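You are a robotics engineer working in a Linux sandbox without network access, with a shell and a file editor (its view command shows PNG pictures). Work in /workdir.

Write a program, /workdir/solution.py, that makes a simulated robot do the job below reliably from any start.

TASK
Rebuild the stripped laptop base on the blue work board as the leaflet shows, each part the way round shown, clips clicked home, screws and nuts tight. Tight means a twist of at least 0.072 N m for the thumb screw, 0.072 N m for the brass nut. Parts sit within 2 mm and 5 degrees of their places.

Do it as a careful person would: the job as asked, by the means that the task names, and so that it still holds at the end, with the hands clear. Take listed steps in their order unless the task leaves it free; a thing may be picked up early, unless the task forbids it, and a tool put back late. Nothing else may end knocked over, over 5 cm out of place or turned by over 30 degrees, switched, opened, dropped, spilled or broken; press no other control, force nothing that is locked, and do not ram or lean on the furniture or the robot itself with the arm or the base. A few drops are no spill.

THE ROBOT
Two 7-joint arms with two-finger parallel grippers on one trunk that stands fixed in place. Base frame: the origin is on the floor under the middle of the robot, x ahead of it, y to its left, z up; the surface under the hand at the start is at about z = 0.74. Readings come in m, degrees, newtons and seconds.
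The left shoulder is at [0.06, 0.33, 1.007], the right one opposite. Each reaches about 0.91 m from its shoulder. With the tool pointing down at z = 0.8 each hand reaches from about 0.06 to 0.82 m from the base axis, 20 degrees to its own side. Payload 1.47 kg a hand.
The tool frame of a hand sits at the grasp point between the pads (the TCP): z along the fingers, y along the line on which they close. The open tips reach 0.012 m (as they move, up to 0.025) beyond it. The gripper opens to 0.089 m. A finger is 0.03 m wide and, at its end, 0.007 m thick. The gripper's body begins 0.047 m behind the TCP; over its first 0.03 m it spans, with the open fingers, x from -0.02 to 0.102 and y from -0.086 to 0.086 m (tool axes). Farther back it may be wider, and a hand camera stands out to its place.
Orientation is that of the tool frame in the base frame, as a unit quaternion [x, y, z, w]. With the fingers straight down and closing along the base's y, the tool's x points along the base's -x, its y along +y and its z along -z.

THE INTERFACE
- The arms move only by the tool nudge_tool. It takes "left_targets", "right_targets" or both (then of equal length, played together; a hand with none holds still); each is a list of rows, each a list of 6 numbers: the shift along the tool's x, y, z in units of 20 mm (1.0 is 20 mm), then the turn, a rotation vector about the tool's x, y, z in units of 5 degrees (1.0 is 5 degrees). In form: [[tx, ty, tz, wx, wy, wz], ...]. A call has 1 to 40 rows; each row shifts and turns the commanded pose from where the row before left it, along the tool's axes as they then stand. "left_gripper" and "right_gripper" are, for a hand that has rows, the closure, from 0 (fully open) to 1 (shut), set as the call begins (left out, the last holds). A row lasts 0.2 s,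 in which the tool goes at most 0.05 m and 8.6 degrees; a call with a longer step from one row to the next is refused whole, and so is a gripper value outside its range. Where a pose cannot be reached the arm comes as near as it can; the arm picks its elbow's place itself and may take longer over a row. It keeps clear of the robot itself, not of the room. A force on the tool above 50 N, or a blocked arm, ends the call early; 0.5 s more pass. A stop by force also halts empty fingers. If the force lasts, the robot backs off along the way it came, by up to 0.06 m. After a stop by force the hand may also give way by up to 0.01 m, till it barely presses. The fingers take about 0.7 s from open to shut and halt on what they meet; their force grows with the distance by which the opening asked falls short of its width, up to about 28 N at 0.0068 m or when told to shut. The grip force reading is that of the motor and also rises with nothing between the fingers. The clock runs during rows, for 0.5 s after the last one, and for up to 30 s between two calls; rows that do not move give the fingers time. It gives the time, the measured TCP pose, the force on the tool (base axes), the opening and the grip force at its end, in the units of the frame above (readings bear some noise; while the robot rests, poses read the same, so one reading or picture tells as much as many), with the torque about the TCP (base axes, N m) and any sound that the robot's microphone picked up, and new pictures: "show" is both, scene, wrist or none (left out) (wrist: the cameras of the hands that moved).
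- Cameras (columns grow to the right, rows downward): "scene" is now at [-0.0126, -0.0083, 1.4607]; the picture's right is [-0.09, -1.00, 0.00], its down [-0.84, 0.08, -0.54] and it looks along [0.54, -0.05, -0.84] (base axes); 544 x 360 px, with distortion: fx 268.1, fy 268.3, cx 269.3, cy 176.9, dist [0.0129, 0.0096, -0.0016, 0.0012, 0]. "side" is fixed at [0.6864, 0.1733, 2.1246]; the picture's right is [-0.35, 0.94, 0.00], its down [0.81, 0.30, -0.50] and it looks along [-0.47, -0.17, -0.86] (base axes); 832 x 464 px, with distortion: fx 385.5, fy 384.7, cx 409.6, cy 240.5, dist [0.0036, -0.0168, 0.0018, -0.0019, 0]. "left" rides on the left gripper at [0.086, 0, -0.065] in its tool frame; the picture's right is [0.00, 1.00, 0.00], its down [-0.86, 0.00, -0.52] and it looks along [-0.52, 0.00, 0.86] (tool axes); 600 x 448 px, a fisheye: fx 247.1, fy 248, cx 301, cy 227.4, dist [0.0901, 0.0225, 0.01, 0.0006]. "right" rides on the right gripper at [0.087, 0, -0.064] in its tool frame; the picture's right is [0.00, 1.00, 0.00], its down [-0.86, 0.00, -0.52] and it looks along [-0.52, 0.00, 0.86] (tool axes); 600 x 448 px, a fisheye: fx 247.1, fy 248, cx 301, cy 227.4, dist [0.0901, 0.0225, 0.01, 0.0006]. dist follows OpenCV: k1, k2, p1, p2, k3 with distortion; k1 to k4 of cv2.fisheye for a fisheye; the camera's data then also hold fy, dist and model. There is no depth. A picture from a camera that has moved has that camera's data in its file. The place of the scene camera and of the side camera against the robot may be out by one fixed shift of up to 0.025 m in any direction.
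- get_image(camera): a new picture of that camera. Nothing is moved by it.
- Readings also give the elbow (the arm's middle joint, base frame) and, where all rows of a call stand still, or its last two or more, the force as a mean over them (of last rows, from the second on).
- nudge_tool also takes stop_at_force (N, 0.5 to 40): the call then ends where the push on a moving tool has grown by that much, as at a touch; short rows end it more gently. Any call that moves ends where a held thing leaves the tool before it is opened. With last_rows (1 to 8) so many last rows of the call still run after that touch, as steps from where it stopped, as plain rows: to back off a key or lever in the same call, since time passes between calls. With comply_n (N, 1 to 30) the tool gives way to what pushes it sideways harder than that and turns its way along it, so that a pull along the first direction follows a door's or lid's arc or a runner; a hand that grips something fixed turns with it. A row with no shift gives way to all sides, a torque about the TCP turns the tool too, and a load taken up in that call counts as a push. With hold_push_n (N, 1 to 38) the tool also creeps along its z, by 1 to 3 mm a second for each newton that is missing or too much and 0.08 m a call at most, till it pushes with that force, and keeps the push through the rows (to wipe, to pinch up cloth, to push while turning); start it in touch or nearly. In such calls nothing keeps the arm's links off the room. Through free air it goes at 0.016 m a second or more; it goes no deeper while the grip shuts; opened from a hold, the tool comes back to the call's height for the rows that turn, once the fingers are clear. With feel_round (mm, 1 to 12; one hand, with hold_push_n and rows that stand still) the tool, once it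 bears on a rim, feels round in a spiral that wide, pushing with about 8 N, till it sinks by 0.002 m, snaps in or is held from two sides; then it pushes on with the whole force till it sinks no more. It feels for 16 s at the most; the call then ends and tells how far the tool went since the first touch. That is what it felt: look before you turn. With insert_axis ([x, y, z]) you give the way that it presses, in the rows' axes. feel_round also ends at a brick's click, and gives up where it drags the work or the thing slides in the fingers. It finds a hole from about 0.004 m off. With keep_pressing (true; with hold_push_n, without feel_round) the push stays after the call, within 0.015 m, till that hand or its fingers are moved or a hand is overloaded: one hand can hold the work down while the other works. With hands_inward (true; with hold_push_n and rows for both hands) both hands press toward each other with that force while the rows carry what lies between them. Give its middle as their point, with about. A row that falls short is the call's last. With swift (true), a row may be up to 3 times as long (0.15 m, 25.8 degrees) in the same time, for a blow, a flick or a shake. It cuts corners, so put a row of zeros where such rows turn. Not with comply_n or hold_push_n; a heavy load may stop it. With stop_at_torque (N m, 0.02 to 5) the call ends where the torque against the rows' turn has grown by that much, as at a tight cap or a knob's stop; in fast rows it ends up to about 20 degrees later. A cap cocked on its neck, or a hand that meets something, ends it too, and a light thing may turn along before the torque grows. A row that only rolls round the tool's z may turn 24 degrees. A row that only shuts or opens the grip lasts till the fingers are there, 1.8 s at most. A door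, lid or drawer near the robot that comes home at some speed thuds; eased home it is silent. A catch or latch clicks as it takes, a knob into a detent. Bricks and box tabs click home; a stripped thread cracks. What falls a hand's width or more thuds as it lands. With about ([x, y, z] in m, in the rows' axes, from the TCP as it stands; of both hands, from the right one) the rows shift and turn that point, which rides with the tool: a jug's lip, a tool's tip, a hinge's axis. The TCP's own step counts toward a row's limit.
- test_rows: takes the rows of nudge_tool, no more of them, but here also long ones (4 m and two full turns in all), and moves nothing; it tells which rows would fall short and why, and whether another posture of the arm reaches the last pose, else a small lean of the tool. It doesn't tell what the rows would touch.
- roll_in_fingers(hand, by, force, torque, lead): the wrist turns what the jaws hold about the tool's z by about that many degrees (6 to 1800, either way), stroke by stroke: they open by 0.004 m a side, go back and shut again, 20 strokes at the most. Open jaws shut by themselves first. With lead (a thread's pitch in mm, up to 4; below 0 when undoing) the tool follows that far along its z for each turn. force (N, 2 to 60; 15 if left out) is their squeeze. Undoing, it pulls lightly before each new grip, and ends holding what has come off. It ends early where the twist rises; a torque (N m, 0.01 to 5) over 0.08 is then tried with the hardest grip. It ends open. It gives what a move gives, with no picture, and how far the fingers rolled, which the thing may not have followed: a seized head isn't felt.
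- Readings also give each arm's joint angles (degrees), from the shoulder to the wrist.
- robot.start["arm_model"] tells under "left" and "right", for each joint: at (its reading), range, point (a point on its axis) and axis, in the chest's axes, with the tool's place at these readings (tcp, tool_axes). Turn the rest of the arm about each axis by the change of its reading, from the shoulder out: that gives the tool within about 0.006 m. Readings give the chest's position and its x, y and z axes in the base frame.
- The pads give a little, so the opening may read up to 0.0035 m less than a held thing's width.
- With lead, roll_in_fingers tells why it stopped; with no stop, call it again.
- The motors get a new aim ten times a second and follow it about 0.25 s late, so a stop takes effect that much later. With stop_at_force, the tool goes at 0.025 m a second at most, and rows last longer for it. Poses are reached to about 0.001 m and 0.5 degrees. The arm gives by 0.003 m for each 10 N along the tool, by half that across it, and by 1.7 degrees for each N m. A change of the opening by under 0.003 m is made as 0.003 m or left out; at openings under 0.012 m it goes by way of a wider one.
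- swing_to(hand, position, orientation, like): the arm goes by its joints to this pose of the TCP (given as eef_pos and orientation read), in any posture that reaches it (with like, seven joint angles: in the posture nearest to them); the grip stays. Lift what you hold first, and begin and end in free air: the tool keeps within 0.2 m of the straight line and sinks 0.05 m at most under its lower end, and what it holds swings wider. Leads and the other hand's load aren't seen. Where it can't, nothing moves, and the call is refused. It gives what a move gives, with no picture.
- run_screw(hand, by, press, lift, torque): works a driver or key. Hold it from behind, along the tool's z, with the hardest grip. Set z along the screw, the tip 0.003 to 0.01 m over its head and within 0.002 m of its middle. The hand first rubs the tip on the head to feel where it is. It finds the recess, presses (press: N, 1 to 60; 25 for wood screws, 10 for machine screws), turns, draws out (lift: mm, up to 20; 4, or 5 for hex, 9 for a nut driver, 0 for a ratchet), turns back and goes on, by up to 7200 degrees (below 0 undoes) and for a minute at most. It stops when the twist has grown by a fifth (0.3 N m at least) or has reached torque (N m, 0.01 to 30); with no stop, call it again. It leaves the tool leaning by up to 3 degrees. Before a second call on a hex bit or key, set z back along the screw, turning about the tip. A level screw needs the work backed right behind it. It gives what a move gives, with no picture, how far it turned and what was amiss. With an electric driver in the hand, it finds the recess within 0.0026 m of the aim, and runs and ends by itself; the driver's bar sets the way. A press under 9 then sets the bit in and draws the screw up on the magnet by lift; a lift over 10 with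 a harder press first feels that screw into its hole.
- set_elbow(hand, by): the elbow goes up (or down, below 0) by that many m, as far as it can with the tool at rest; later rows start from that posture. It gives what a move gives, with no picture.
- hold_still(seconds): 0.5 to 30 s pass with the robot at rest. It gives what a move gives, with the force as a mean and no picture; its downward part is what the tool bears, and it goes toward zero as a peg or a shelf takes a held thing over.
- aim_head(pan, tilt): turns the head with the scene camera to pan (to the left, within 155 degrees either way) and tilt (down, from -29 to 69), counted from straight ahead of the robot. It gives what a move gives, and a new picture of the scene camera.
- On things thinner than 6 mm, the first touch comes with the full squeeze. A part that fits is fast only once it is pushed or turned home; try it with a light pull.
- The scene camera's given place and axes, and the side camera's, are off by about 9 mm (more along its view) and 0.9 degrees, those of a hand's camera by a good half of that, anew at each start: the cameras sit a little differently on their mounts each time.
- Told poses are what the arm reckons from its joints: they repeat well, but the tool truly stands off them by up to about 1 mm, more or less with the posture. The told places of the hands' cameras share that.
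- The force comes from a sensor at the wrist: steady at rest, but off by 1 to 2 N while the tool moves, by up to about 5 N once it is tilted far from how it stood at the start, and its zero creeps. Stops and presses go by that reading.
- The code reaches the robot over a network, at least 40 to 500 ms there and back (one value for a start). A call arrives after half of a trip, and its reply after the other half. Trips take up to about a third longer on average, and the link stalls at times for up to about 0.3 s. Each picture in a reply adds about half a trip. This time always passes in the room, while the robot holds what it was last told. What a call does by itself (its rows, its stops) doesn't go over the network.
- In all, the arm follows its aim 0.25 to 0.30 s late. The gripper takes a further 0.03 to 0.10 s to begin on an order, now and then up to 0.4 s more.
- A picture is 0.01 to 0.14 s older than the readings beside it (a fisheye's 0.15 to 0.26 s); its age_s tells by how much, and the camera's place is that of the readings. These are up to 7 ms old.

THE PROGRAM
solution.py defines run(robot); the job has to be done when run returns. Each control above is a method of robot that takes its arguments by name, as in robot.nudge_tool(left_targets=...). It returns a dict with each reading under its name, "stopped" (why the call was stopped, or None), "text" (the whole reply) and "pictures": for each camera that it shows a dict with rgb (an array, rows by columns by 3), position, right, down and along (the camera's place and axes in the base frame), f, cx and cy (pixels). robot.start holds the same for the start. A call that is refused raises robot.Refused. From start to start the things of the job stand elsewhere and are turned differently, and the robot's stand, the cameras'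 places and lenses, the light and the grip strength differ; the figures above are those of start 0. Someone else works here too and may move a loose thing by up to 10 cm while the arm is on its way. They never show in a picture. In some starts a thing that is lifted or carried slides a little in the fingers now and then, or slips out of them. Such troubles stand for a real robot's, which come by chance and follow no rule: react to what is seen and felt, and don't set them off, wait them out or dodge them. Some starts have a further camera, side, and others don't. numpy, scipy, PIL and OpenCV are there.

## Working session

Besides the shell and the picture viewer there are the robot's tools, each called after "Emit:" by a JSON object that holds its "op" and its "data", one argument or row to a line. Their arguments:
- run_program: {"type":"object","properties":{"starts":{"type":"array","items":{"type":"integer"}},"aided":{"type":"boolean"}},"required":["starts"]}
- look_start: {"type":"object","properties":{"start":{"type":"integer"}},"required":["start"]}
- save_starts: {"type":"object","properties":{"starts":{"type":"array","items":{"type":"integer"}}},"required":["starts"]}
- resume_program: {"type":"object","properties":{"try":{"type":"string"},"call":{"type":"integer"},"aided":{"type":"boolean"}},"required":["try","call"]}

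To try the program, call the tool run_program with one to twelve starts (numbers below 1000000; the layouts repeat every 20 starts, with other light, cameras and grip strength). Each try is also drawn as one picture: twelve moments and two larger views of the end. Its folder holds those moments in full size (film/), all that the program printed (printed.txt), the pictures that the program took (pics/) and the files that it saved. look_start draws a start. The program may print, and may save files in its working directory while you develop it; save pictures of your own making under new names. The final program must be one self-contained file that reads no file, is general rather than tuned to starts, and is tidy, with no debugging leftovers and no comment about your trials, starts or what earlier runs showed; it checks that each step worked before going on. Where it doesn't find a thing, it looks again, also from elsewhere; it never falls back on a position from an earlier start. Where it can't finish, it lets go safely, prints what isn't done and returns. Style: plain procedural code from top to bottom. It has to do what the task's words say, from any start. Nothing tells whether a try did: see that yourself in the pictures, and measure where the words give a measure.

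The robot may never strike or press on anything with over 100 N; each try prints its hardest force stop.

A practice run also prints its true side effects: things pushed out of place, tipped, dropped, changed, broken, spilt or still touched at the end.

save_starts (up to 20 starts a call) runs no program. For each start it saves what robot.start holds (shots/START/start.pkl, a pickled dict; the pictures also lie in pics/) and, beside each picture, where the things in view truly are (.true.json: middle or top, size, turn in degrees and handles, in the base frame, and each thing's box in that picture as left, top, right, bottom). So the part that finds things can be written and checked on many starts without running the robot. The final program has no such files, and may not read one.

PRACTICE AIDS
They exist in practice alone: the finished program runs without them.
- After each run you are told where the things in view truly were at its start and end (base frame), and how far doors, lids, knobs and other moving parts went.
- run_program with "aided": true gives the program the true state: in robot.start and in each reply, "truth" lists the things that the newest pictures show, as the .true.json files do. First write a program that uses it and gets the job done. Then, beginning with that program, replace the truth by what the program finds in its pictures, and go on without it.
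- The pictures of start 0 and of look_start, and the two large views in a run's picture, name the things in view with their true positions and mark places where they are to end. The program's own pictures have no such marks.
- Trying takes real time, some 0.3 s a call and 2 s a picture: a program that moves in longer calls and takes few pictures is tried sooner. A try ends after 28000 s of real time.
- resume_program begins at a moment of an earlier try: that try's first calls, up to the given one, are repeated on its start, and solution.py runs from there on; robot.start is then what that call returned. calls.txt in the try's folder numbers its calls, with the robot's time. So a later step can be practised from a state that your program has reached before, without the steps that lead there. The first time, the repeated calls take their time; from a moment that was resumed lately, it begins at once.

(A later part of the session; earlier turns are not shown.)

```bash
cd /workdir; ls -la . dev runs
```

```text
.:
total 40
drwxr-xr-x  7 agent agent 4096 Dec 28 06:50 .
drwxr-xr-x 22 root  root  4096 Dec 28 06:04 ..
drwxr-xr-x  2 agent agent 4096 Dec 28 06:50 dev
drwxr-xr-x  2 agent agent 4096 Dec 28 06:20 pics
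drwxr-xr-x  8 agent agent 4096 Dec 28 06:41 runs
drwxr-xr-x 22 agent agent 4096 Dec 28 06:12 shots
-rw-r--r--  1 agent agent 6537 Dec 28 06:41 solution.py
drwxr-xr-x  3 agent agent 4096 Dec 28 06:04 start0

dev:
total 105744
drwxr-xr-x 2 agent agent     4096 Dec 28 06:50 .
drwxr-xr-x 7 agent agent     4096 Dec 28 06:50 ..
-rw-r--r-- 1 agent agent     4991 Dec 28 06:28 ba.py
-rw-r--r-- 1 agent agent    16101 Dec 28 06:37 ba_left.pkl
-rw-r--r-- 1 agent agent     8445 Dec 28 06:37 ba_right.pkl
-rw-r--r-- 1 agent agent     2895 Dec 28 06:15 base.py
-rw-r--r-- 1 agent agent 60536164 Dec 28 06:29 cal_005_start0.pkl
-rw-r--r-- 1 agent agent 47621812 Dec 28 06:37 cal_006_start0.pkl
-rw-r--r-- 1 agent agent    18537 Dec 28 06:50 core.py
-rw-r--r-- 1 agent agent     4045 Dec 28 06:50 mfit.py
-rw-r--r-- 1 agent agent      108 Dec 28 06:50 mk.sh
-rw-r--r-- 1 agent agent     1404 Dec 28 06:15 mot.py
-rw-r--r-- 1 agent agent     2405 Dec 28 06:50 p1_geom.py
-rw-r--r-- 1 agent agent     7139 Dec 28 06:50 p2_models.py
-rw-r--r-- 1 agent agent      517 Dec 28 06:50 p2b_colour.py
-rw-r--r-- 1 agent agent     8476 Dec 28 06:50 p3_fit.py
-rw-r--r-- 1 agent agent     2238 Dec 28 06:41 t1.py
-rw-r--r-- 1 agent agent     3695 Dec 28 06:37 view.py

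runs:
total 32
drwxr-xr-x 8 agent agent 4096 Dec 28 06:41 .
drwxr-xr-x 7 agent agent 4096 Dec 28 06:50 ..
drwxr-xr-x 3 agent agent 4096 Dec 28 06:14 002_start3
drwxr-xr-x 4 agent agent 4096 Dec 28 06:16 003_start0
drwxr-xr-x 4 agent agent 4096 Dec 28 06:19 004_start0
drwxr-xr-x 4 agent agent 4096 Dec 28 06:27 005_start0
drwxr-xr-x 4 agent agent 4096 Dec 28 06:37 006_start0
drwxr-xr-x 4 agent agent 4096 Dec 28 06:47 007_start0
```

```bash
cd /workdir/dev; cat p1_geom.py p2_models.py p2b_colour.py
```

```text
"""Rebuilds the stripped laptop base, part by part, in the order of the leaflet."""
import math

import cv2
import numpy as np
from scipy.spatial.transform import Rotation

# Lengths are in mm and angles in degrees; metres appear only in the talk with the robot.
# A pose is a 4 x 4 matrix. A part's own frame has its origin under the part's middle and
# the axes that the laptop base has when the part is fitted: x to the back, y to the left.


# ---------------------------------------------------------------- poses and cameras

def shift(x=0.0, y=0.0, z=0.0):
    pose = np.eye(4)
    pose[:3, 3] = x, y, z
    return pose


def spin(vector):
    pose = np.eye(4)
    pose[:3, :3] = Rotation.from_rotvec(vector, degrees=True).as_matrix()
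    return pose


def turn(axis, angle):
    return spin(np.eye(3)["xyz".index(axis)] * angle)


def inverse(pose):
    return np.linalg.inv(pose)


def carry(pose, points):
    return np.asarray(points, float) @ pose[:3, :3].T + pose[:3, 3]


def unit(vectors):
    return vectors / (np.linalg.norm(vectors, axis=-1, keepdims=True) + 1e-12)


def rotation_of(pose):
    return Rotation.from_matrix(pose[:3, :3]).as_rotvec(degrees=True)


def yaw_of(pose):
    return math.degrees(math.atan2(pose[1, 0] - pose[0, 1], pose[0, 0] + pose[1, 1]))


def tilt_of(pose):
    return math.degrees(math.acos(np.clip(pose[2, 2], -1, 1)))


def wrap(angle, period=360.0):
    return (angle + period / 2) % period - period / 2


def project(view, points):
    """Pixels at which a view shows points that are given in the robot's frame."""
    q = (np.asarray(points, float) - view["pose"][:3, 3]) @ view["pose"][:3, :3]
    k = view["dist"]
    if view["model"] == "fisheye":
        radius = np.hypot(q[..., 0], q[..., 1]) + 1e-9
        angle = np.arctan2(radius, q[..., 2])
        a2 = angle * angle
        scale = angle * (1 + a2 * (k[0] + a2 * (k[1] + a2 * (k[2] + a2 * k[3])))) / radius
    else:
        depth = np.maximum(q[..., 2], 1e-3)
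        r2 = np.minimum((q[..., 0] ** 2 + q[..., 1] ** 2) / depth ** 2, 4.0)
        scale = (1 + r2 * (k[0] + r2 * k[1])) / depth
    return np.stack([q[..., 0] * scale * view["f"] + view["cx"], q[..., 1] * scale * view["fy"] + view["cy"]], -1)


def sample(image, pixels):
    pixels = pixels.astype(np.float32)
    return cv2.remap(image, pixels[..., 0], pixels[..., 1], cv2.INTER_LINEAR, borderMode=cv2.BORDER_REPLICATE)


# ---------------------------------------------------------------- shapes of the things

def prism(ring, z0, z1, top, side=None, place=np.eye(4)):
    """A convex solid: an anticlockwise outline raised from z0 to z1. With z0 == z1 it is a print."""
    ring = np.array(ring, float)
    count = len(ring)
    along = unit(np.roll(ring, -1, 0) - ring)
    normals = np.r_[np.c_[along[:, 1], -along[:, 0], np.zeros(count)], [[0, 0, 1], [0, 0, -1]]]
    printed = z0 == z1
    upper = carry(place, np.c_[ring, np.full(count, z1 + 0.02 * printed)])
    lower = carry(place, np.c_[ring, np.full(count, z0)])
    normals = normals @ place[:3, :3].T
    edges = []
    for i in range(count):
        j = (i + 1) % count
        edges.append((upper[i], upper[j], normals[-2], normals[-2] if printed else normals[i], True))
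        if not printed:
            edges.append((lower[i], lower[j], normals[-1], normals[i], True))
            edges.append((lower[j], upper[j], normals[i], normals[j], normals[i] @ normals[j] < 0.6))
    corners = np.r_[upper, lower]
    middle = (corners.min(0) + corners.max(0)) / 2
    return {"normals": normals, "limits": np.sum(normals * np.r_[upper, upper[:1], lower[:1]], 1),
            "colours": [side or top] * count + [top, side or top], "edges": edges, "corners": corners,
            "middle": middle, "radius": np.linalg.norm(corners - middle, axis=1).max(), "printed": printed}


def arc(x, y, radius, first, last, count):
    angles = np.radians(np.linspace(first, last, count))
    return list(zip(x + radius * np.cos(angles), y + radius * np.sin(angles)))


def box(x0, x1, y0, y1, z0, z1, top, side=None, corner=0.0):
    ring = [(x1, y1), (x0, y1), (x0, y0), (x1, y0)]
    if corner:
        inset = [(x1 - corner, y1 - corner), (x0 + corner, y1 - corner), (x0 + corner, y0 + corner), (x1 - corner, y0 + corner)]
        ring = [p for i, (x, y) in enumerate(inset) for p in arc(x, y, corner, 90 * i, 90 * i + 90, 4)]
    return prism(ring, z0, z1, top, side)


def disc(x, y, radius, z0, z1, top, side=None, place=np.eye(4)):
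    count = 24 if radius > 3 else 12
    return prism(arc(x, y, radius * (1 + 3.3 / count ** 2), 0, 360 - 360 / count, count), z0, z1, top, side, place)


def oval(half_length, radius, z, colour):
    return prism(arc(0, half_length - radius, radius, 0, 180, 9) + arc(0, radius - half_length, radius, 180, 360, 9), z, z, colour)


def pipe(points, z, radius, colour):
    solids = []
    for (x0, y0), (x1, y1) in zip(points, points[1:]):
        place = shift(x0, y0, z) @ turn("z", math.degrees(math.atan2(y1 - y0, x1 - x0))) @ turn("y", 90)
        solids.append(disc(0, 0, radius, -0.4, math.hypot(x1 - x0, y1 - y0) + 0.4, colour, place=place))
    return solids


SHAPES = {
    "base": [
        box(-105, 105, -150, 150, -3, 0, "shell"),
        box(55, 97, -62, 130, 0, 0, "panel"),
        box(42, 94, -130, -78, 0, 0, "panel"),
        box(-76, 38, -145, 34.5, 0, 0, "panel"),
        box(-68, 22, 47, 113.5, 0, 0, "panel")],
    "fan": [
        prism(arc(10, 10, 18, 0, 90, 8) + [(-28, 28), (-28, -28), (28, -28)], 0, 10, "casing", "black"),
        disc(1, 0, 16.5, 10, 10, "black"),
        box(-39, -28, -8, 8, 0, 4, "cream")],
    "speaker": [
        box(-8, 8, -24, 24, 0, 13, "black", corner=2),
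        box(-6.3, 6.3, 24, 35, 0, 3.5, "blue"), box(-6.3, 6.3, -35, -24, 0, 3.5, "blue"),
        disc(0, 30, 2.3, 3.5, 3.5, "hole"), disc(0, -30, 2.3, 3.5, 3.5, "hole"),
        oval(15.5, 6.3, 13, "steel"), oval(13.2, 4.1, 13.01, "black")],
    "drive": [
        box(-39, 39, -27, 27, 0, 8, "white", "black", corner=2),
        box(23, 33, -22, 22, 8, 8, "blue"),
        box(35.5, 39, -12, 12, 8, 8, "gold")],
    "switch card": [
        box(-8, 8, -18, 18, 0, 1.6, "gold", corner=2),
        box(-7, 7, -7, 7, 1.6, 8.6, "steel", "any"),
        disc(0, 0, 4, 8.6, 8.6, "black"),
        disc(0, 13, 1.75, 1.6, 1.6, "hole"), disc(0, -13, 1.75, 1.6, 1.6, "hole")],
    "port card": [
        box(-32, 32, -11, 11, 0, 1.6, "red", corner=2),
        box(3, 17, -3, 11, 1.6, 8.6, "steel", "any"), box(-17, -3, -3, 11, 1.6, 8.6, "steel", "any"),
        disc(26, -6, 1.8, 1.6, 1.6, "hole"), disc(-26, -6, 1.8, 1.6, 1.6, "hole")],
    "jack": [
        box(-7, 7, -8, 8, 0, 13, "black"),
        box(-7, 7, 2.5, 8, 13, 13, "gold"),
        box(-5.5, -1.5, -7.8, -4.3, 13, 13, "red"),
        disc(0, 6.5, 4.4, 8, 8, "gold", place=turn("z", 180) @ turn("x", 90)),
        disc(0, 6.5, 2.6, 8.01, 8.01, "hole", place=turn("z", 180) @ turn("x", 90))],
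    "mainboard": [
        box(-54, 54, -88, 88, 0, 1.6, "green", corner=3),
        disc(46, 80, 5, 1.6, 1.6, "copper"), disc(-46, 80, 5, 1.6, 1.6, "copper"),
        disc(46, -8, 5, 1.6, 1.6, "copper"), disc(-46, -80, 5, 1.6, 1.6, "copper"),
        box(13, 35, 8, 68, 1.6, 4.6, "black"), box(-40, -18, 8, 68, 1.6, 4.6, "black"),
        box(39, 43, 11, 65, 1.6, 6.6, "cream"), box(-14, -10, 11, 65, 1.6, 6.6, "cream"),
        box(-11, 29, -53, -13, 1.6, 5.6, "cream"),
        box(-45, -24, -38, -14, 1.6, 4.6, "black"),
        disc(-33, -59, 10, 1.6, 3.6, "black"),
        box(34, 44, -48, -18, 1.6, 7.6, "grey"),
        box(7, 15, -88, -74, 1.6, 8.6, "steel", "any"), box(-10, 5, -88, -74, 1.6, 8.6, "steel", "any"),
        box(-28, -13, -88, -74, 1.6, 14.6, "steel", "any")],
    "screw": [
        disc(0, 0, 6, 1, 10, "steel"), disc(0, 0, 4, 0, 1, "steel"), disc(0, 0, 1.4, -5, 0, "steel")],
    "processor": [
        prism([(17.5, 17.5), (-11.5, 17.5), (-17.5, 11.5), (-17.5, -17.5), (17.5, -17.5)], 0, 1.6, "green"),
        prism([(-6.5, 17.5), (-11.5, 17.5), (-17.5, 11.5), (-17.5, 6.5)], 1.6, 1.6, "gold"),
        box(-11.5, 12.5, -12.5, 11.5, 1.6, 2.6, "white", "any", corner=1.5)],
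    "heat sink": [
        box(-17, 17, -19, 19, 0, 3, "copper", corner=1),
        box(-6, 6, 19, 33, 1, 2.5, "steel"), box(-6, 6, -33, -19, 1, 2.5, "steel"),
        disc(0, 27, 2, 2.5, 2.5, "hole"), disc(0, -27, 2, 2.5, 2.5, "hole"),
        box(50, 100, -52, -42, -18, 2, "fins"),
        *pipe([(-13, 0), (16, 0), (28, -2.5), (35, -9), (38, -19), (39, -33), (43, -43), (54, -47), (100, -47)], 4.5, 2.7, "copper")],
    "nut": [
        disc(0, 0, 6.3, 0, 10, "brass", "dull brass"),
        disc(0, 0, 1.7, 10, 10, "hole"), disc(0, 0, 1.7, 0, 0, "hole", place=turn("x", 180))],
    "memory": [
        box(-15, 15, -34, 34, 0, 2, "green"),
        box(11, 15, -31.5, 9, 2, 2, "gold"), box(11, 15, 13, 32, 2, 2, "gold"),
        *[box(-12, 6.7, y - 6.5, y + 6.5, 2, 3.5, "black") for y in (-24, -8, 8, 24)]],
    "cell": [disc(0, 0, 10, 0, 3.2, "white", "any")],
    "radio card": [
        box(-13.4, 13.4, -15, 15, 0, 1.6, "blue"),
        box(9.5, 13.4, -13.5, 13.5, 1.6, 1.6, "gold"),
        box(-10, 7, -12, 12, 1.6, 2.8, "white", "any")],
    "battery": [
        box(-23, 23, -100, 100, 0, 18, "black", corner=1),
        box(-18.5, 18.5, -22, 80, 18, 18, "white"), box(-18.5, 18.5, 80, 94, 18, 18, "red"),
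        box(-23, -17, -76, -54, 18, 18, "gold")],
    "foam": [
        box(-11, 11, -45, 45, 0, 8, "pink"),
        disc(0, 25, 1.7, 8, 8, "hole"), disc(0, -25, 1.7, 8, 8, "hole")],
}


# ---------------------------------------------------------------- colours

COLOURS = {n: (0, 0, 0, 9, 9, 9) for n in "any hole shell panel casing black cream blue steel white gold red green copper grey fins brass pink finger board table".split() + ["dull brass"]}
COLOUR_NAMES = list(COLOURS)
COLOUR_TABLE = np.array(list(COLOURS.values()), float)


def likeness(tones, colours):
    table = COLOUR_TABLE[colours]
    return 0.1 + 0.9 * np.exp(-0.25 * np.sum(((tones - table[..., :3]) / table[..., 3:]) ** 2, -1))
```

```bash
cd /workdir/dev; cat p3_fit.py mfit.py mk.sh view.py
```

```text
# ---------------------------------------------------------------- fitting a shape to pictures

def cast(solids, eye, targets):
    """First solid face on the line from the eye to each target: its colour, and the share of the way to it."""
    lines = targets - eye
    lengths = np.linalg.norm(lines, axis=1)
    nearest = np.full(len(targets), np.inf)
    colours = np.full(len(targets), COLOUR_NAMES.index("any"))
    for solid in solids:
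        to_middle = solid["middle"] - eye
        near = np.flatnonzero(to_middle @ to_middle - (lines @ to_middle / lengths) ** 2 <= solid["radius"] ** 2)
        if len(near) == 0:
            continue
        rates = lines[near] @ solid["normals"].T
        rates[np.abs(rates) < 1e-9] = 1e-9
        shares = (solid["limits"] - solid["normals"] @ eye) / rates
        entries = np.where(rates < 0, shares, -np.inf)
        faces = entries.argmax(1)
        entry = entries.max(1)
        hit = (entry > 0) & (entry < np.where(rates > 0, shares, np.inf).min(1)) & (entry < nearest[near])
        nearest[near[hit]] = entry[hit]
        colours[near[hit]] = np.array([COLOUR_NAMES.index(c) for c in solid["colours"]])[faces[hit]]
    return colours, nearest


def in_sight(view, points, blockers=()):
    """Which points lie in the usable part of the picture with no finger or other blocker before them."""
    pixels = project(view, points)
    height, width = view["log"].shape[:2]
    seen = (pixels[:, 0] > 5) & (pixels[:, 0] < width - 6) & (pixels[:, 1] > 5) & (pixels[:, 1] < height - 6)
    if view["model"] == "fisheye":
        seen &= (np.hypot(pixels[:, 0] - width / 2, pixels[:, 1] - height / 2) < 0.49 * width) & (pixels[:, 1] < 0.87 * height)
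    for solids, pose in list(view["blockers"]) + list(blockers):
        back = inverse(pose)
        seen &= cast(solids, carry(back, view["pose"][:3, 3]), carry(back, points))[1] > 1
    return seen


def outline(solids, pose, view, blockers=(), most=450):
    """Points on the edges that the view shows, with each edge's direction and the colours to both sides."""
    eye = carry(inverse(pose), view["pose"][:3, 3])
    start, end, first, second, sharp = (np.array(column) for column in zip(*[e for s in solids for e in s["edges"]]))
    faces_first, faces_second = np.sum((eye - start) * first, 1) > 0, np.sum((eye - start) * second, 1) > 0
    shown = (faces_first != faces_second) | (faces_first & sharp)
    start, end = start[shown], end[shown]
    lengths = np.linalg.norm(end - start, axis=1)
    pixel = np.linalg.norm(start.mean(0) - eye) / view["f"]
    steps = np.arange(0.3 * pixel, lengths.sum(), max(1.2 * pixel, lengths.sum() / (2 * most)))
    index = np.searchsorted(np.cumsum(lengths), steps)
    along = unit(end - start)[index]
    points = end[index] - along * (np.cumsum(lengths)[index] - steps)[:, None]
    distances = np.linalg.norm(points - eye, axis=1)
    aside = unit(np.cross(along, points - eye)) * (distances / view["f"])[:, None]
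    colours, shares = cast(solids, eye, np.r_[points - 1.2 * aside, points + 1.2 * aside, points - 0.2 * aside, points + 0.2 * aside])
    colours, shares = colours.reshape(4, -1), shares.reshape(4, -1)
    keep = (shares[2:].min(0) > 1 - 1.5 / distances) & (colours[0] != colours[1]) & np.all(colours[:2] == colours[2:], 0)
    keep &= in_sight(view, carry(pose, points), blockers)
    return points[keep], along[keep], aside[keep], colours[0, keep], colours[1, keep]


def edge_strengths(solids, pose, view, reach, blockers=()):
    """For each outline point, how much the picture looks like that edge at steps along its normal."""
    points, along, aside, before, after = outline(solids, pose, view, blockers)
    if len(points) < 8:
        return None
    pixels = project(view, carry(pose, points))
    tangents = unit(project(view, carry(pose, points + 0.1 * along)) - pixels)
    normals = np.c_[-tangents[:, 1], tangents[:, 0]]
    normals *= np.sign(np.sum(normals * (project(view, carry(pose, points + aside)) - pixels), 1))[:, None]
    steps = np.arange(-reach - 2, reach + 2.01, 0.5)
    line = pixels[:, None] + normals[:, None] * steps[:, None]
    grey = sum(sample(view["picture"], line + tangents[:, None] * k) for k in (-0.8, 0, 0.8)) / 3
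    slopes = np.linalg.norm(grey[:, 5:-3] - grey[:, 3:-5], axis=2)
    tones = sample(view["log"], line)
    match = likeness(tones[:, :-8], before[:, None]) * likeness(tones[:, 8:], after[:, None])
    return {"points": points, "pixels": pixels, "normals": normals, "steps": steps[4:-4], "slopes": slopes,
            "strengths": slopes / (slopes + 12) * match}


def edge_offsets(edges, expected, reach):
    """The likeliest place of each edge along its normal, to a fraction of a pixel, and its weight."""
    slopes, steps = edges["slopes"], edges["steps"]
    peaks = np.zeros(slopes.shape, bool)
    peaks[:, 1:-1] = (slopes[:, 1:-1] >= slopes[:, :-2]) & (slopes[:, 1:-1] > slopes[:, 2:])
    rated = edges["strengths"] * peaks / (1 + ((steps - expected[:, None]) / reach) ** 4)
    rows, best = np.arange(len(slopes)), np.clip(rated.argmax(1), 1, len(steps) - 2)
    left, middle, right = slopes[rows, best - 1], slopes[rows, best], slopes[rows, best + 1]
    return steps[best] + 0.25 * np.clip((left - right) / np.minimum(left - 2 * middle + right, -1e-6), -1, 1), rated[rows, best]


def common_offset(edges, reach):
    """The shift of the whole outline in the picture that suits all edges best, as offsets along the normals."""
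    grid = np.arange(-reach, reach + 0.1, 0.75)
    shifts = np.array([(u, v) for u in grid for v in grid if math.hypot(u, v) <= reach])
    offsets = edges["normals"] @ shifts.T
    columns = np.clip(np.rint((offsets - edges["steps"][0]) * 2).astype(int), 0, len(edges["steps"]) - 1)
    totals = np.take_along_axis(edges["strengths"], columns, 1).sum(0)
    return offsets[:, np.argmax(totals * (1 - 0.1 * np.sum(shifts ** 2, 1) / reach ** 2))]


def adjust(scene, spreads, reaches, searches=True):
    """Least squares on edges. scene(values) lists (solids, pose, view, blockers); spreads are the values' priors.

    Returns the values and the share of outline points that ended on an edge of the picture."""
    spreads = np.array(spreads, float)
    values, agreement = np.zeros(len(spreads)), 0.0
    for stage, reach in enumerate(reaches):
        found = []
        for number, (solids, pose, view, blockers) in enumerate(scene(values)):
            edges = edge_strengths(solids, pose, view, reach + 1, blockers)
            if edges:
                rough = searches and stage == 0
                expected = common_offset(edges, reach) if rough else np.zeros(len(edges["points"]))
                offsets, weights = edge_offsets(edges, expected, min(reach, 2.5) if rough else reach)
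                found.append((number, edges, offsets, weights))
        if not found:
            return values, 0.0

        def misses(trial):
            placed = scene(trial)
            return np.concatenate([np.sum((project(placed[n][2], carry(placed[n][1], e["points"])) - e["pixels"]) * e["normals"], 1) - o
                                   for n, e, o, _ in found])

        weights = np.concatenate([w for *_, w in found])
        errors = misses(values)
        rates = np.array([(misses(values + 0.01 * step) - errors) / 0.01 for step in np.eye(len(values))]).T
        change = np.zeros(len(values))
        for softness in np.geomspace(reach, max(0.4, reach / 4), 5):
            trust = 2 * weights / (1 + ((errors + rates @ change) / softness) ** 2)
            change = -np.linalg.solve((rates.T * trust) @ rates + np.diag(spreads ** -2), (rates.T * trust) @ errors + values / spreads ** 2)
        values = values + change
        agreement = float(np.mean(np.minimum(weights / 0.15, 1) * np.exp(-(errors + rates @ change) ** 2)))
    return values, agreement


def fit(solids, pose, views, spreads, reaches=(6, 3, 2, 1.5), axes=np.eye(4), blockers=()):
    """Refines a pose. The spreads limit its shifts along and turns about the given axes, through its middle."""
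    corners = np.concatenate([s["corners"] for s in solids])
    pivot = shift(*carry(pose, corners.mean(0)))
    pivot[:3, :3] = axes[:3, :3]
    local = inverse(pivot) @ pose

    def moved(values):
        return pivot @ shift(*values[:3]) @ spin(values[3:]) @ local

    values, agreement = adjust(lambda v: [(solids, moved(v), view, blockers) for view in views], spreads, reaches)
    return moved(values), agreement


import sys,pickle,time; sys.path.insert(0,'/workdir/dev')
import view as V
from core import *
def mkview(p):
    T=np.eye(4); T[:3,:3]=V.cam_axes(p); T[:3,3]=np.array(p['position'])*1000
    tool=np.eye(4); tool[:3,:3]=p['R']; tool[:3,3]=p['tcp']*1000
    fing=[box(-18,18,41,90,-70,15,'finger'),box(-18,18,-90,-41,-70,15,'finger')]
    return dict(p,pose=T,picture=p['rgb'].astype(np.float32),log=np.zeros(p['rgb'].shape,np.float32),blockers=[(fing,tool)])
def overlay(view,items,c,size,N=300,g=0.75):
    p=dict(view,position=view['pose'][:3,3]/1000,right=view['pose'][:3,0],down=view['pose'][:3,1],along=view['pose'][:3,2])
    c=np.array(c)/1000; size/=1000
    im=V.fv(p,c,size,size/N,g); o,ex,ey,n=V.facing(p,c,size,size/N); d=c-p['position']; d/=np.linalg.norm(d)
    for solids,pose in items:
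        pts=carry(pose,outline(solids,pose,view)[0])/1000
        r=pts-p['position']; q=p['position']+r*((c-p['position'])@d/(r@d))[:,None]-o
        for u,v in zip(q@ex/(ex@ex),q@ey/(ey@ey)):
            if 0<=u<n-1 and 0<=v<n-1: im[int(v+.5),int(u+.5)]=(255,0,255)
    return im
START0={'base':(490,-80,752,0),'fan':(346,-508,748,178),'speaker':(382,252,748,-5),'drive':(510,135,748,0),'switch card':(418,265,756,0),'port card':(425,125,756,0),'jack':(312,243,748,-73),
'mainboard':(558,-370,762,0),'processor':(335,-152,756,0),'heat sink':(368,-305,766,0),'nut':(314,-292,748,0),'memory':(335,38,756,0),'cell':(342,120,756,0),'radio card':(335,-218,756,0),'battery':(592,210,748,0),'foam':(352,215,748,0)}
def start_pose(k):
    if k=='screw': return shift(487,357,754)@turn('z',-52)@turn('y',90)@shift(0,0,-2.5)
    x,y,z,a=START0[k]; return shift(x-0.6,y+0.4,z)@turn('z',a)
def good_views(P,c,n=10,rmax=190):
    Q=[p for p in P if in_sight(p,np.array([c]))[0] and np.linalg.norm(p['pose'][:3,3]-c)<rmax]
    return sorted(Q,key=lambda p:np.linalg.norm(p['pose'][:3,3]-c))[:n]
def solid_fit(solids,i,pose,views,free=(1,1,1,1,1,1)):
    """refit the bounding extents of solid i: x0 x1 y0 y1 z0 z1"""
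    s=solids[i]; lo,hi=s['corners'].min(0),s['corners'].max(0); val=np.zeros(6); ext=np.maximum(hi-lo,1e-6)
    def mp(pts,v):
        f=(pts-lo)/ext
        if s['printed']: f[:,2]=1
        return pts+v[[0,2,4]]*(1-f)+v[[1,3,5]]*f
    def on(pts):
        d=pts@s['normals'].T-s['limits']; return (d.max(1)<1e-3)&((np.abs(d)<1e-3).sum(1)>=2)
    E=[]
    for w in views:
        e=edge_strengths(solids,pose,w,5)
        if e:
            m=on(e['points'])
            if m.sum()>3: E.append((w,{k:(x[m] if k!='steps' else x) for k,x in e.items()}))
    if not E: return None
    for reach in (3,2,1.5,1,1):
        def off(v): return [np.sum((project(w,carry(pose,mp(e['points'],v)))-e['pixels'])*e['normals'],1) for w,e in E]
        o=off(val); M=[edge_offsets(e,x,reach) for (w,e),x in zip(E,o)]
        r=np.concatenate(o)-np.concatenate([m[0] for m in M]); W=np.concatenate([m[1] for m in M])
        J=np.array([(np.concatenate(off(val+d*0.01))-np.concatenate(o))/0.01 for d in np.eye(6)]).T
        ch=np.zeros(6); pr=np.where(free,1/1.5**2,1e6)
        for k in range(4):
            t=2*W/(1+((r+J@ch)/(reach/2))**2); ch=-np.linalg.solve((J.T*t)@J+np.diag(pr),(J.T*t)@r+pr*val)
        val=val+ch
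    return np.c_[lo,hi].ravel(),val,len(r),np.median(np.abs(r+J@ch))
if __name__=='__main__':
    np.set_printoptions(precision=1,suppress=True,linewidth=170)
    P=[mkview(p) for p in V.allcal()]
    for k in sys.argv[1:] or SHAPES:
        S=SHAPES[k]; T=start_pose(k); c=carry(T,np.concatenate([s['corners'] for s in S]).mean(0))
        Q=good_views(P,c,30 if k=='base' else 10,260 if k=='base' else 190); t=time.time()
        T2,a=fit(S,T,Q,[3,3,.02 if k not in('base','heat sink') else 2,.02,.02,3])
        print(k,len(Q),'pos',T2[:3,3],'yaw %.2f agree %.2f t %.1f'%(yaw_of(T2),a,time.time()-t))
        for i in range(len(S)):
            r=solid_fit(S,i,T2,Q,(1,1,1,1,S[i]['corners'][:,2].min()<0 or (k=='heat sink' and i==0),1))
            if r: print('   ',i,S[i]['colours'][-2],r[0],'->',r[0]+r[1],r[2],'%.2f'%r[3])
cd /workdir/dev; cat p1_geom.py p2_models.py p2b_colour.py p3_fit.py $(ls p[4-9]*.py 2>/dev/null) > core.py
import sys,glob,pickle; sys.path.insert(0,'/workdir/dev')
from base import *
def cal(run='005_start0'): return pickle.load(open(f'/workdir/dev/cal_{run}.pkl','rb'))
def byname(P,n): return [p for p in P if p['name']==n][0]
def visible(p,c):
    px=project(p,c); return px[1]>15 and np.hypot(px[0]-300,px[1]-227)<280 and (px[1]<255 or (abs(px[0]-300)<80 and px[1]<330))
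def nearest(P,c,n=1):
    Q=[p for p in P if visible(p,c)]
    return sorted(Q,key=lambda p:np.linalg.norm(np.array(p['position'])-c))[:n]
def ticks(im,c,size,res,step=10,o=(0,0)):
    im=im.copy();h,w=im.shape[:2]
    for x in range(int(np.ceil((c[0]-o[0]-size[0]/2)*1000/step))*step,int((c[0]-o[0]+size[0]/2)*1000)+1,step):
        v=int(round((h-1)/2-(x/1000+o[0]-c[0])/res)); cv2.line(im,(0,v),(8,v),(255,255,0)); cv2.putText(im,str(x),(9,v+4),0,0.38,(255,255,0))
        for y in range(int(np.ceil((c[1]-o[1]-size[1]/2)*1000/step))*step,int((c[1]-o[1]+size[1]/2)*1000)+1,step):
            u=int(round((w-1)/2-(y/1000+o[1]-c[1])/res)); cv2.circle(im,(u,v),1,(255,0,255),-1)
    for y in range(int(np.ceil((c[1]-o[1]-size[1]/2)*1000/step))*step,int((c[1]-o[1]+size[1]/2)*1000)+1,step):
        u=int(round((w-1)/2-(y/1000+o[1]-c[1])/res)); cv2.line(im,(u,0),(u,8),(255,255,0)); cv2.putText(im,str(y),(u-12,20),0,0.38,(255,255,0))
    return im
def gam(im,g=0.7): return (255*(im/255.)**g).astype(np.uint8)
def pv(p,c,size,res,step=10,o=(0,0),g=0.75):
    im=ticks(gam(plan_view(p,c,size,res),g),c,size,res,step,o)
    d=(np.array(p['position'])-c)*1000
    cv2.putText(im,f"{p.get('name','')} z{c[2]*1000:.0f} cam {d[0]:.0f},{d[1]:.0f},{d[2]:.0f}",(30,im.shape[0]-5),0,0.4,(0,255,255))
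    return im
def sheet(ims,cols,path='/tmp/a.png'):
    h=max(i.shape[0] for i in ims);w=max(i.shape[1] for i in ims)
    ims=[np.pad(i,((0,h-i.shape[0]+2),(0,w-i.shape[1]+2),(0,0))) for i in ims]
    while len(ims)%cols: ims.append(ims[0]*0)
    cv2.imwrite(path,np.vstack([np.hstack(ims[i:i+cols]) for i in range(0,len(ims),cols)])[:,:,::-1])
def mosaic(P,c,size,res):
    w,h=int(size[1]/res),int(size[0]/res); u,v=np.meshgrid(np.arange(w),np.arange(h))
    X=np.stack([c[0]+((h-1)/2-v)*res,c[1]+((w-1)/2-u)*res,np.full(u.shape,c[2])],-1)
    best=np.full((h,w),1e9); out=np.zeros((h,w,3),np.uint8)
    for p in P:
        px=project(p,X).astype(np.float32); d=np.linalg.norm(X-p['position'],axis=2)
        ok=(px[...,1]>5)&(px[...,1]<255)&(np.hypot(px[...,0]-300,px[...,1]-227)<280)&(d<best)
        out[ok]=cv2.remap(p['rgb'],px[...,0],px[...,1],cv2.INTER_CUBIC)[ok]; best[ok]=d[ok]
    return out
def allcal(runs=('005_start0','006_start0')):
    out=[]
    for k,r in enumerate(runs):
        for p in cal(r):
            p['name']='abcdefg'[k]+p['name'][1:]; out.append(p)
    return out
def facing(p,c,size,res):
    c=np.array(c,float); d=c-p['position']; d/=np.linalg.norm(d)
    up=np.array([0,0,1.]) if d[2]>-0.97 else np.array([1.,0,0])
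    ex=np.cross(d,up); ex/=np.linalg.norm(ex); ey=np.cross(d,ex)
    n=int(size/res); return c-(ex+ey)*res*(n-1)/2,ex*res,ey*res,n
def fv(p,c,size,res,g=0.75):
    o,ex,ey,n=facing(p,c,size,res)
    im=gam(warp(p,o,ex,ey,n,n,cv2.INTER_LANCZOS4),g); d=(np.array(p['position'])-c)*1000
    cv2.putText(im,f"{p.get('name','')} {d[0]:.0f},{d[1]:.0f},{d[2]:.0f}",(3,n-5),0,0.4,(0,255,255)); return im
def spread(P,c,n):
    c=np.array(c); Q=nearest(P,c,14); u=lambda p:(np.array(p['position'])-c)/np.linalg.norm(np.array(p['position'])-c)
    out=[max(Q,key=lambda q:u(q)[2]**3/np.linalg.norm(np.array(q['position'])-c))]
    while len(out)<n:
        out.append(max(Q,key=lambda q:min(np.linalg.norm(u(q)-u(o)) for o in out)/np.linalg.norm(np.array(q['position'])-c)**2))
    return out
```

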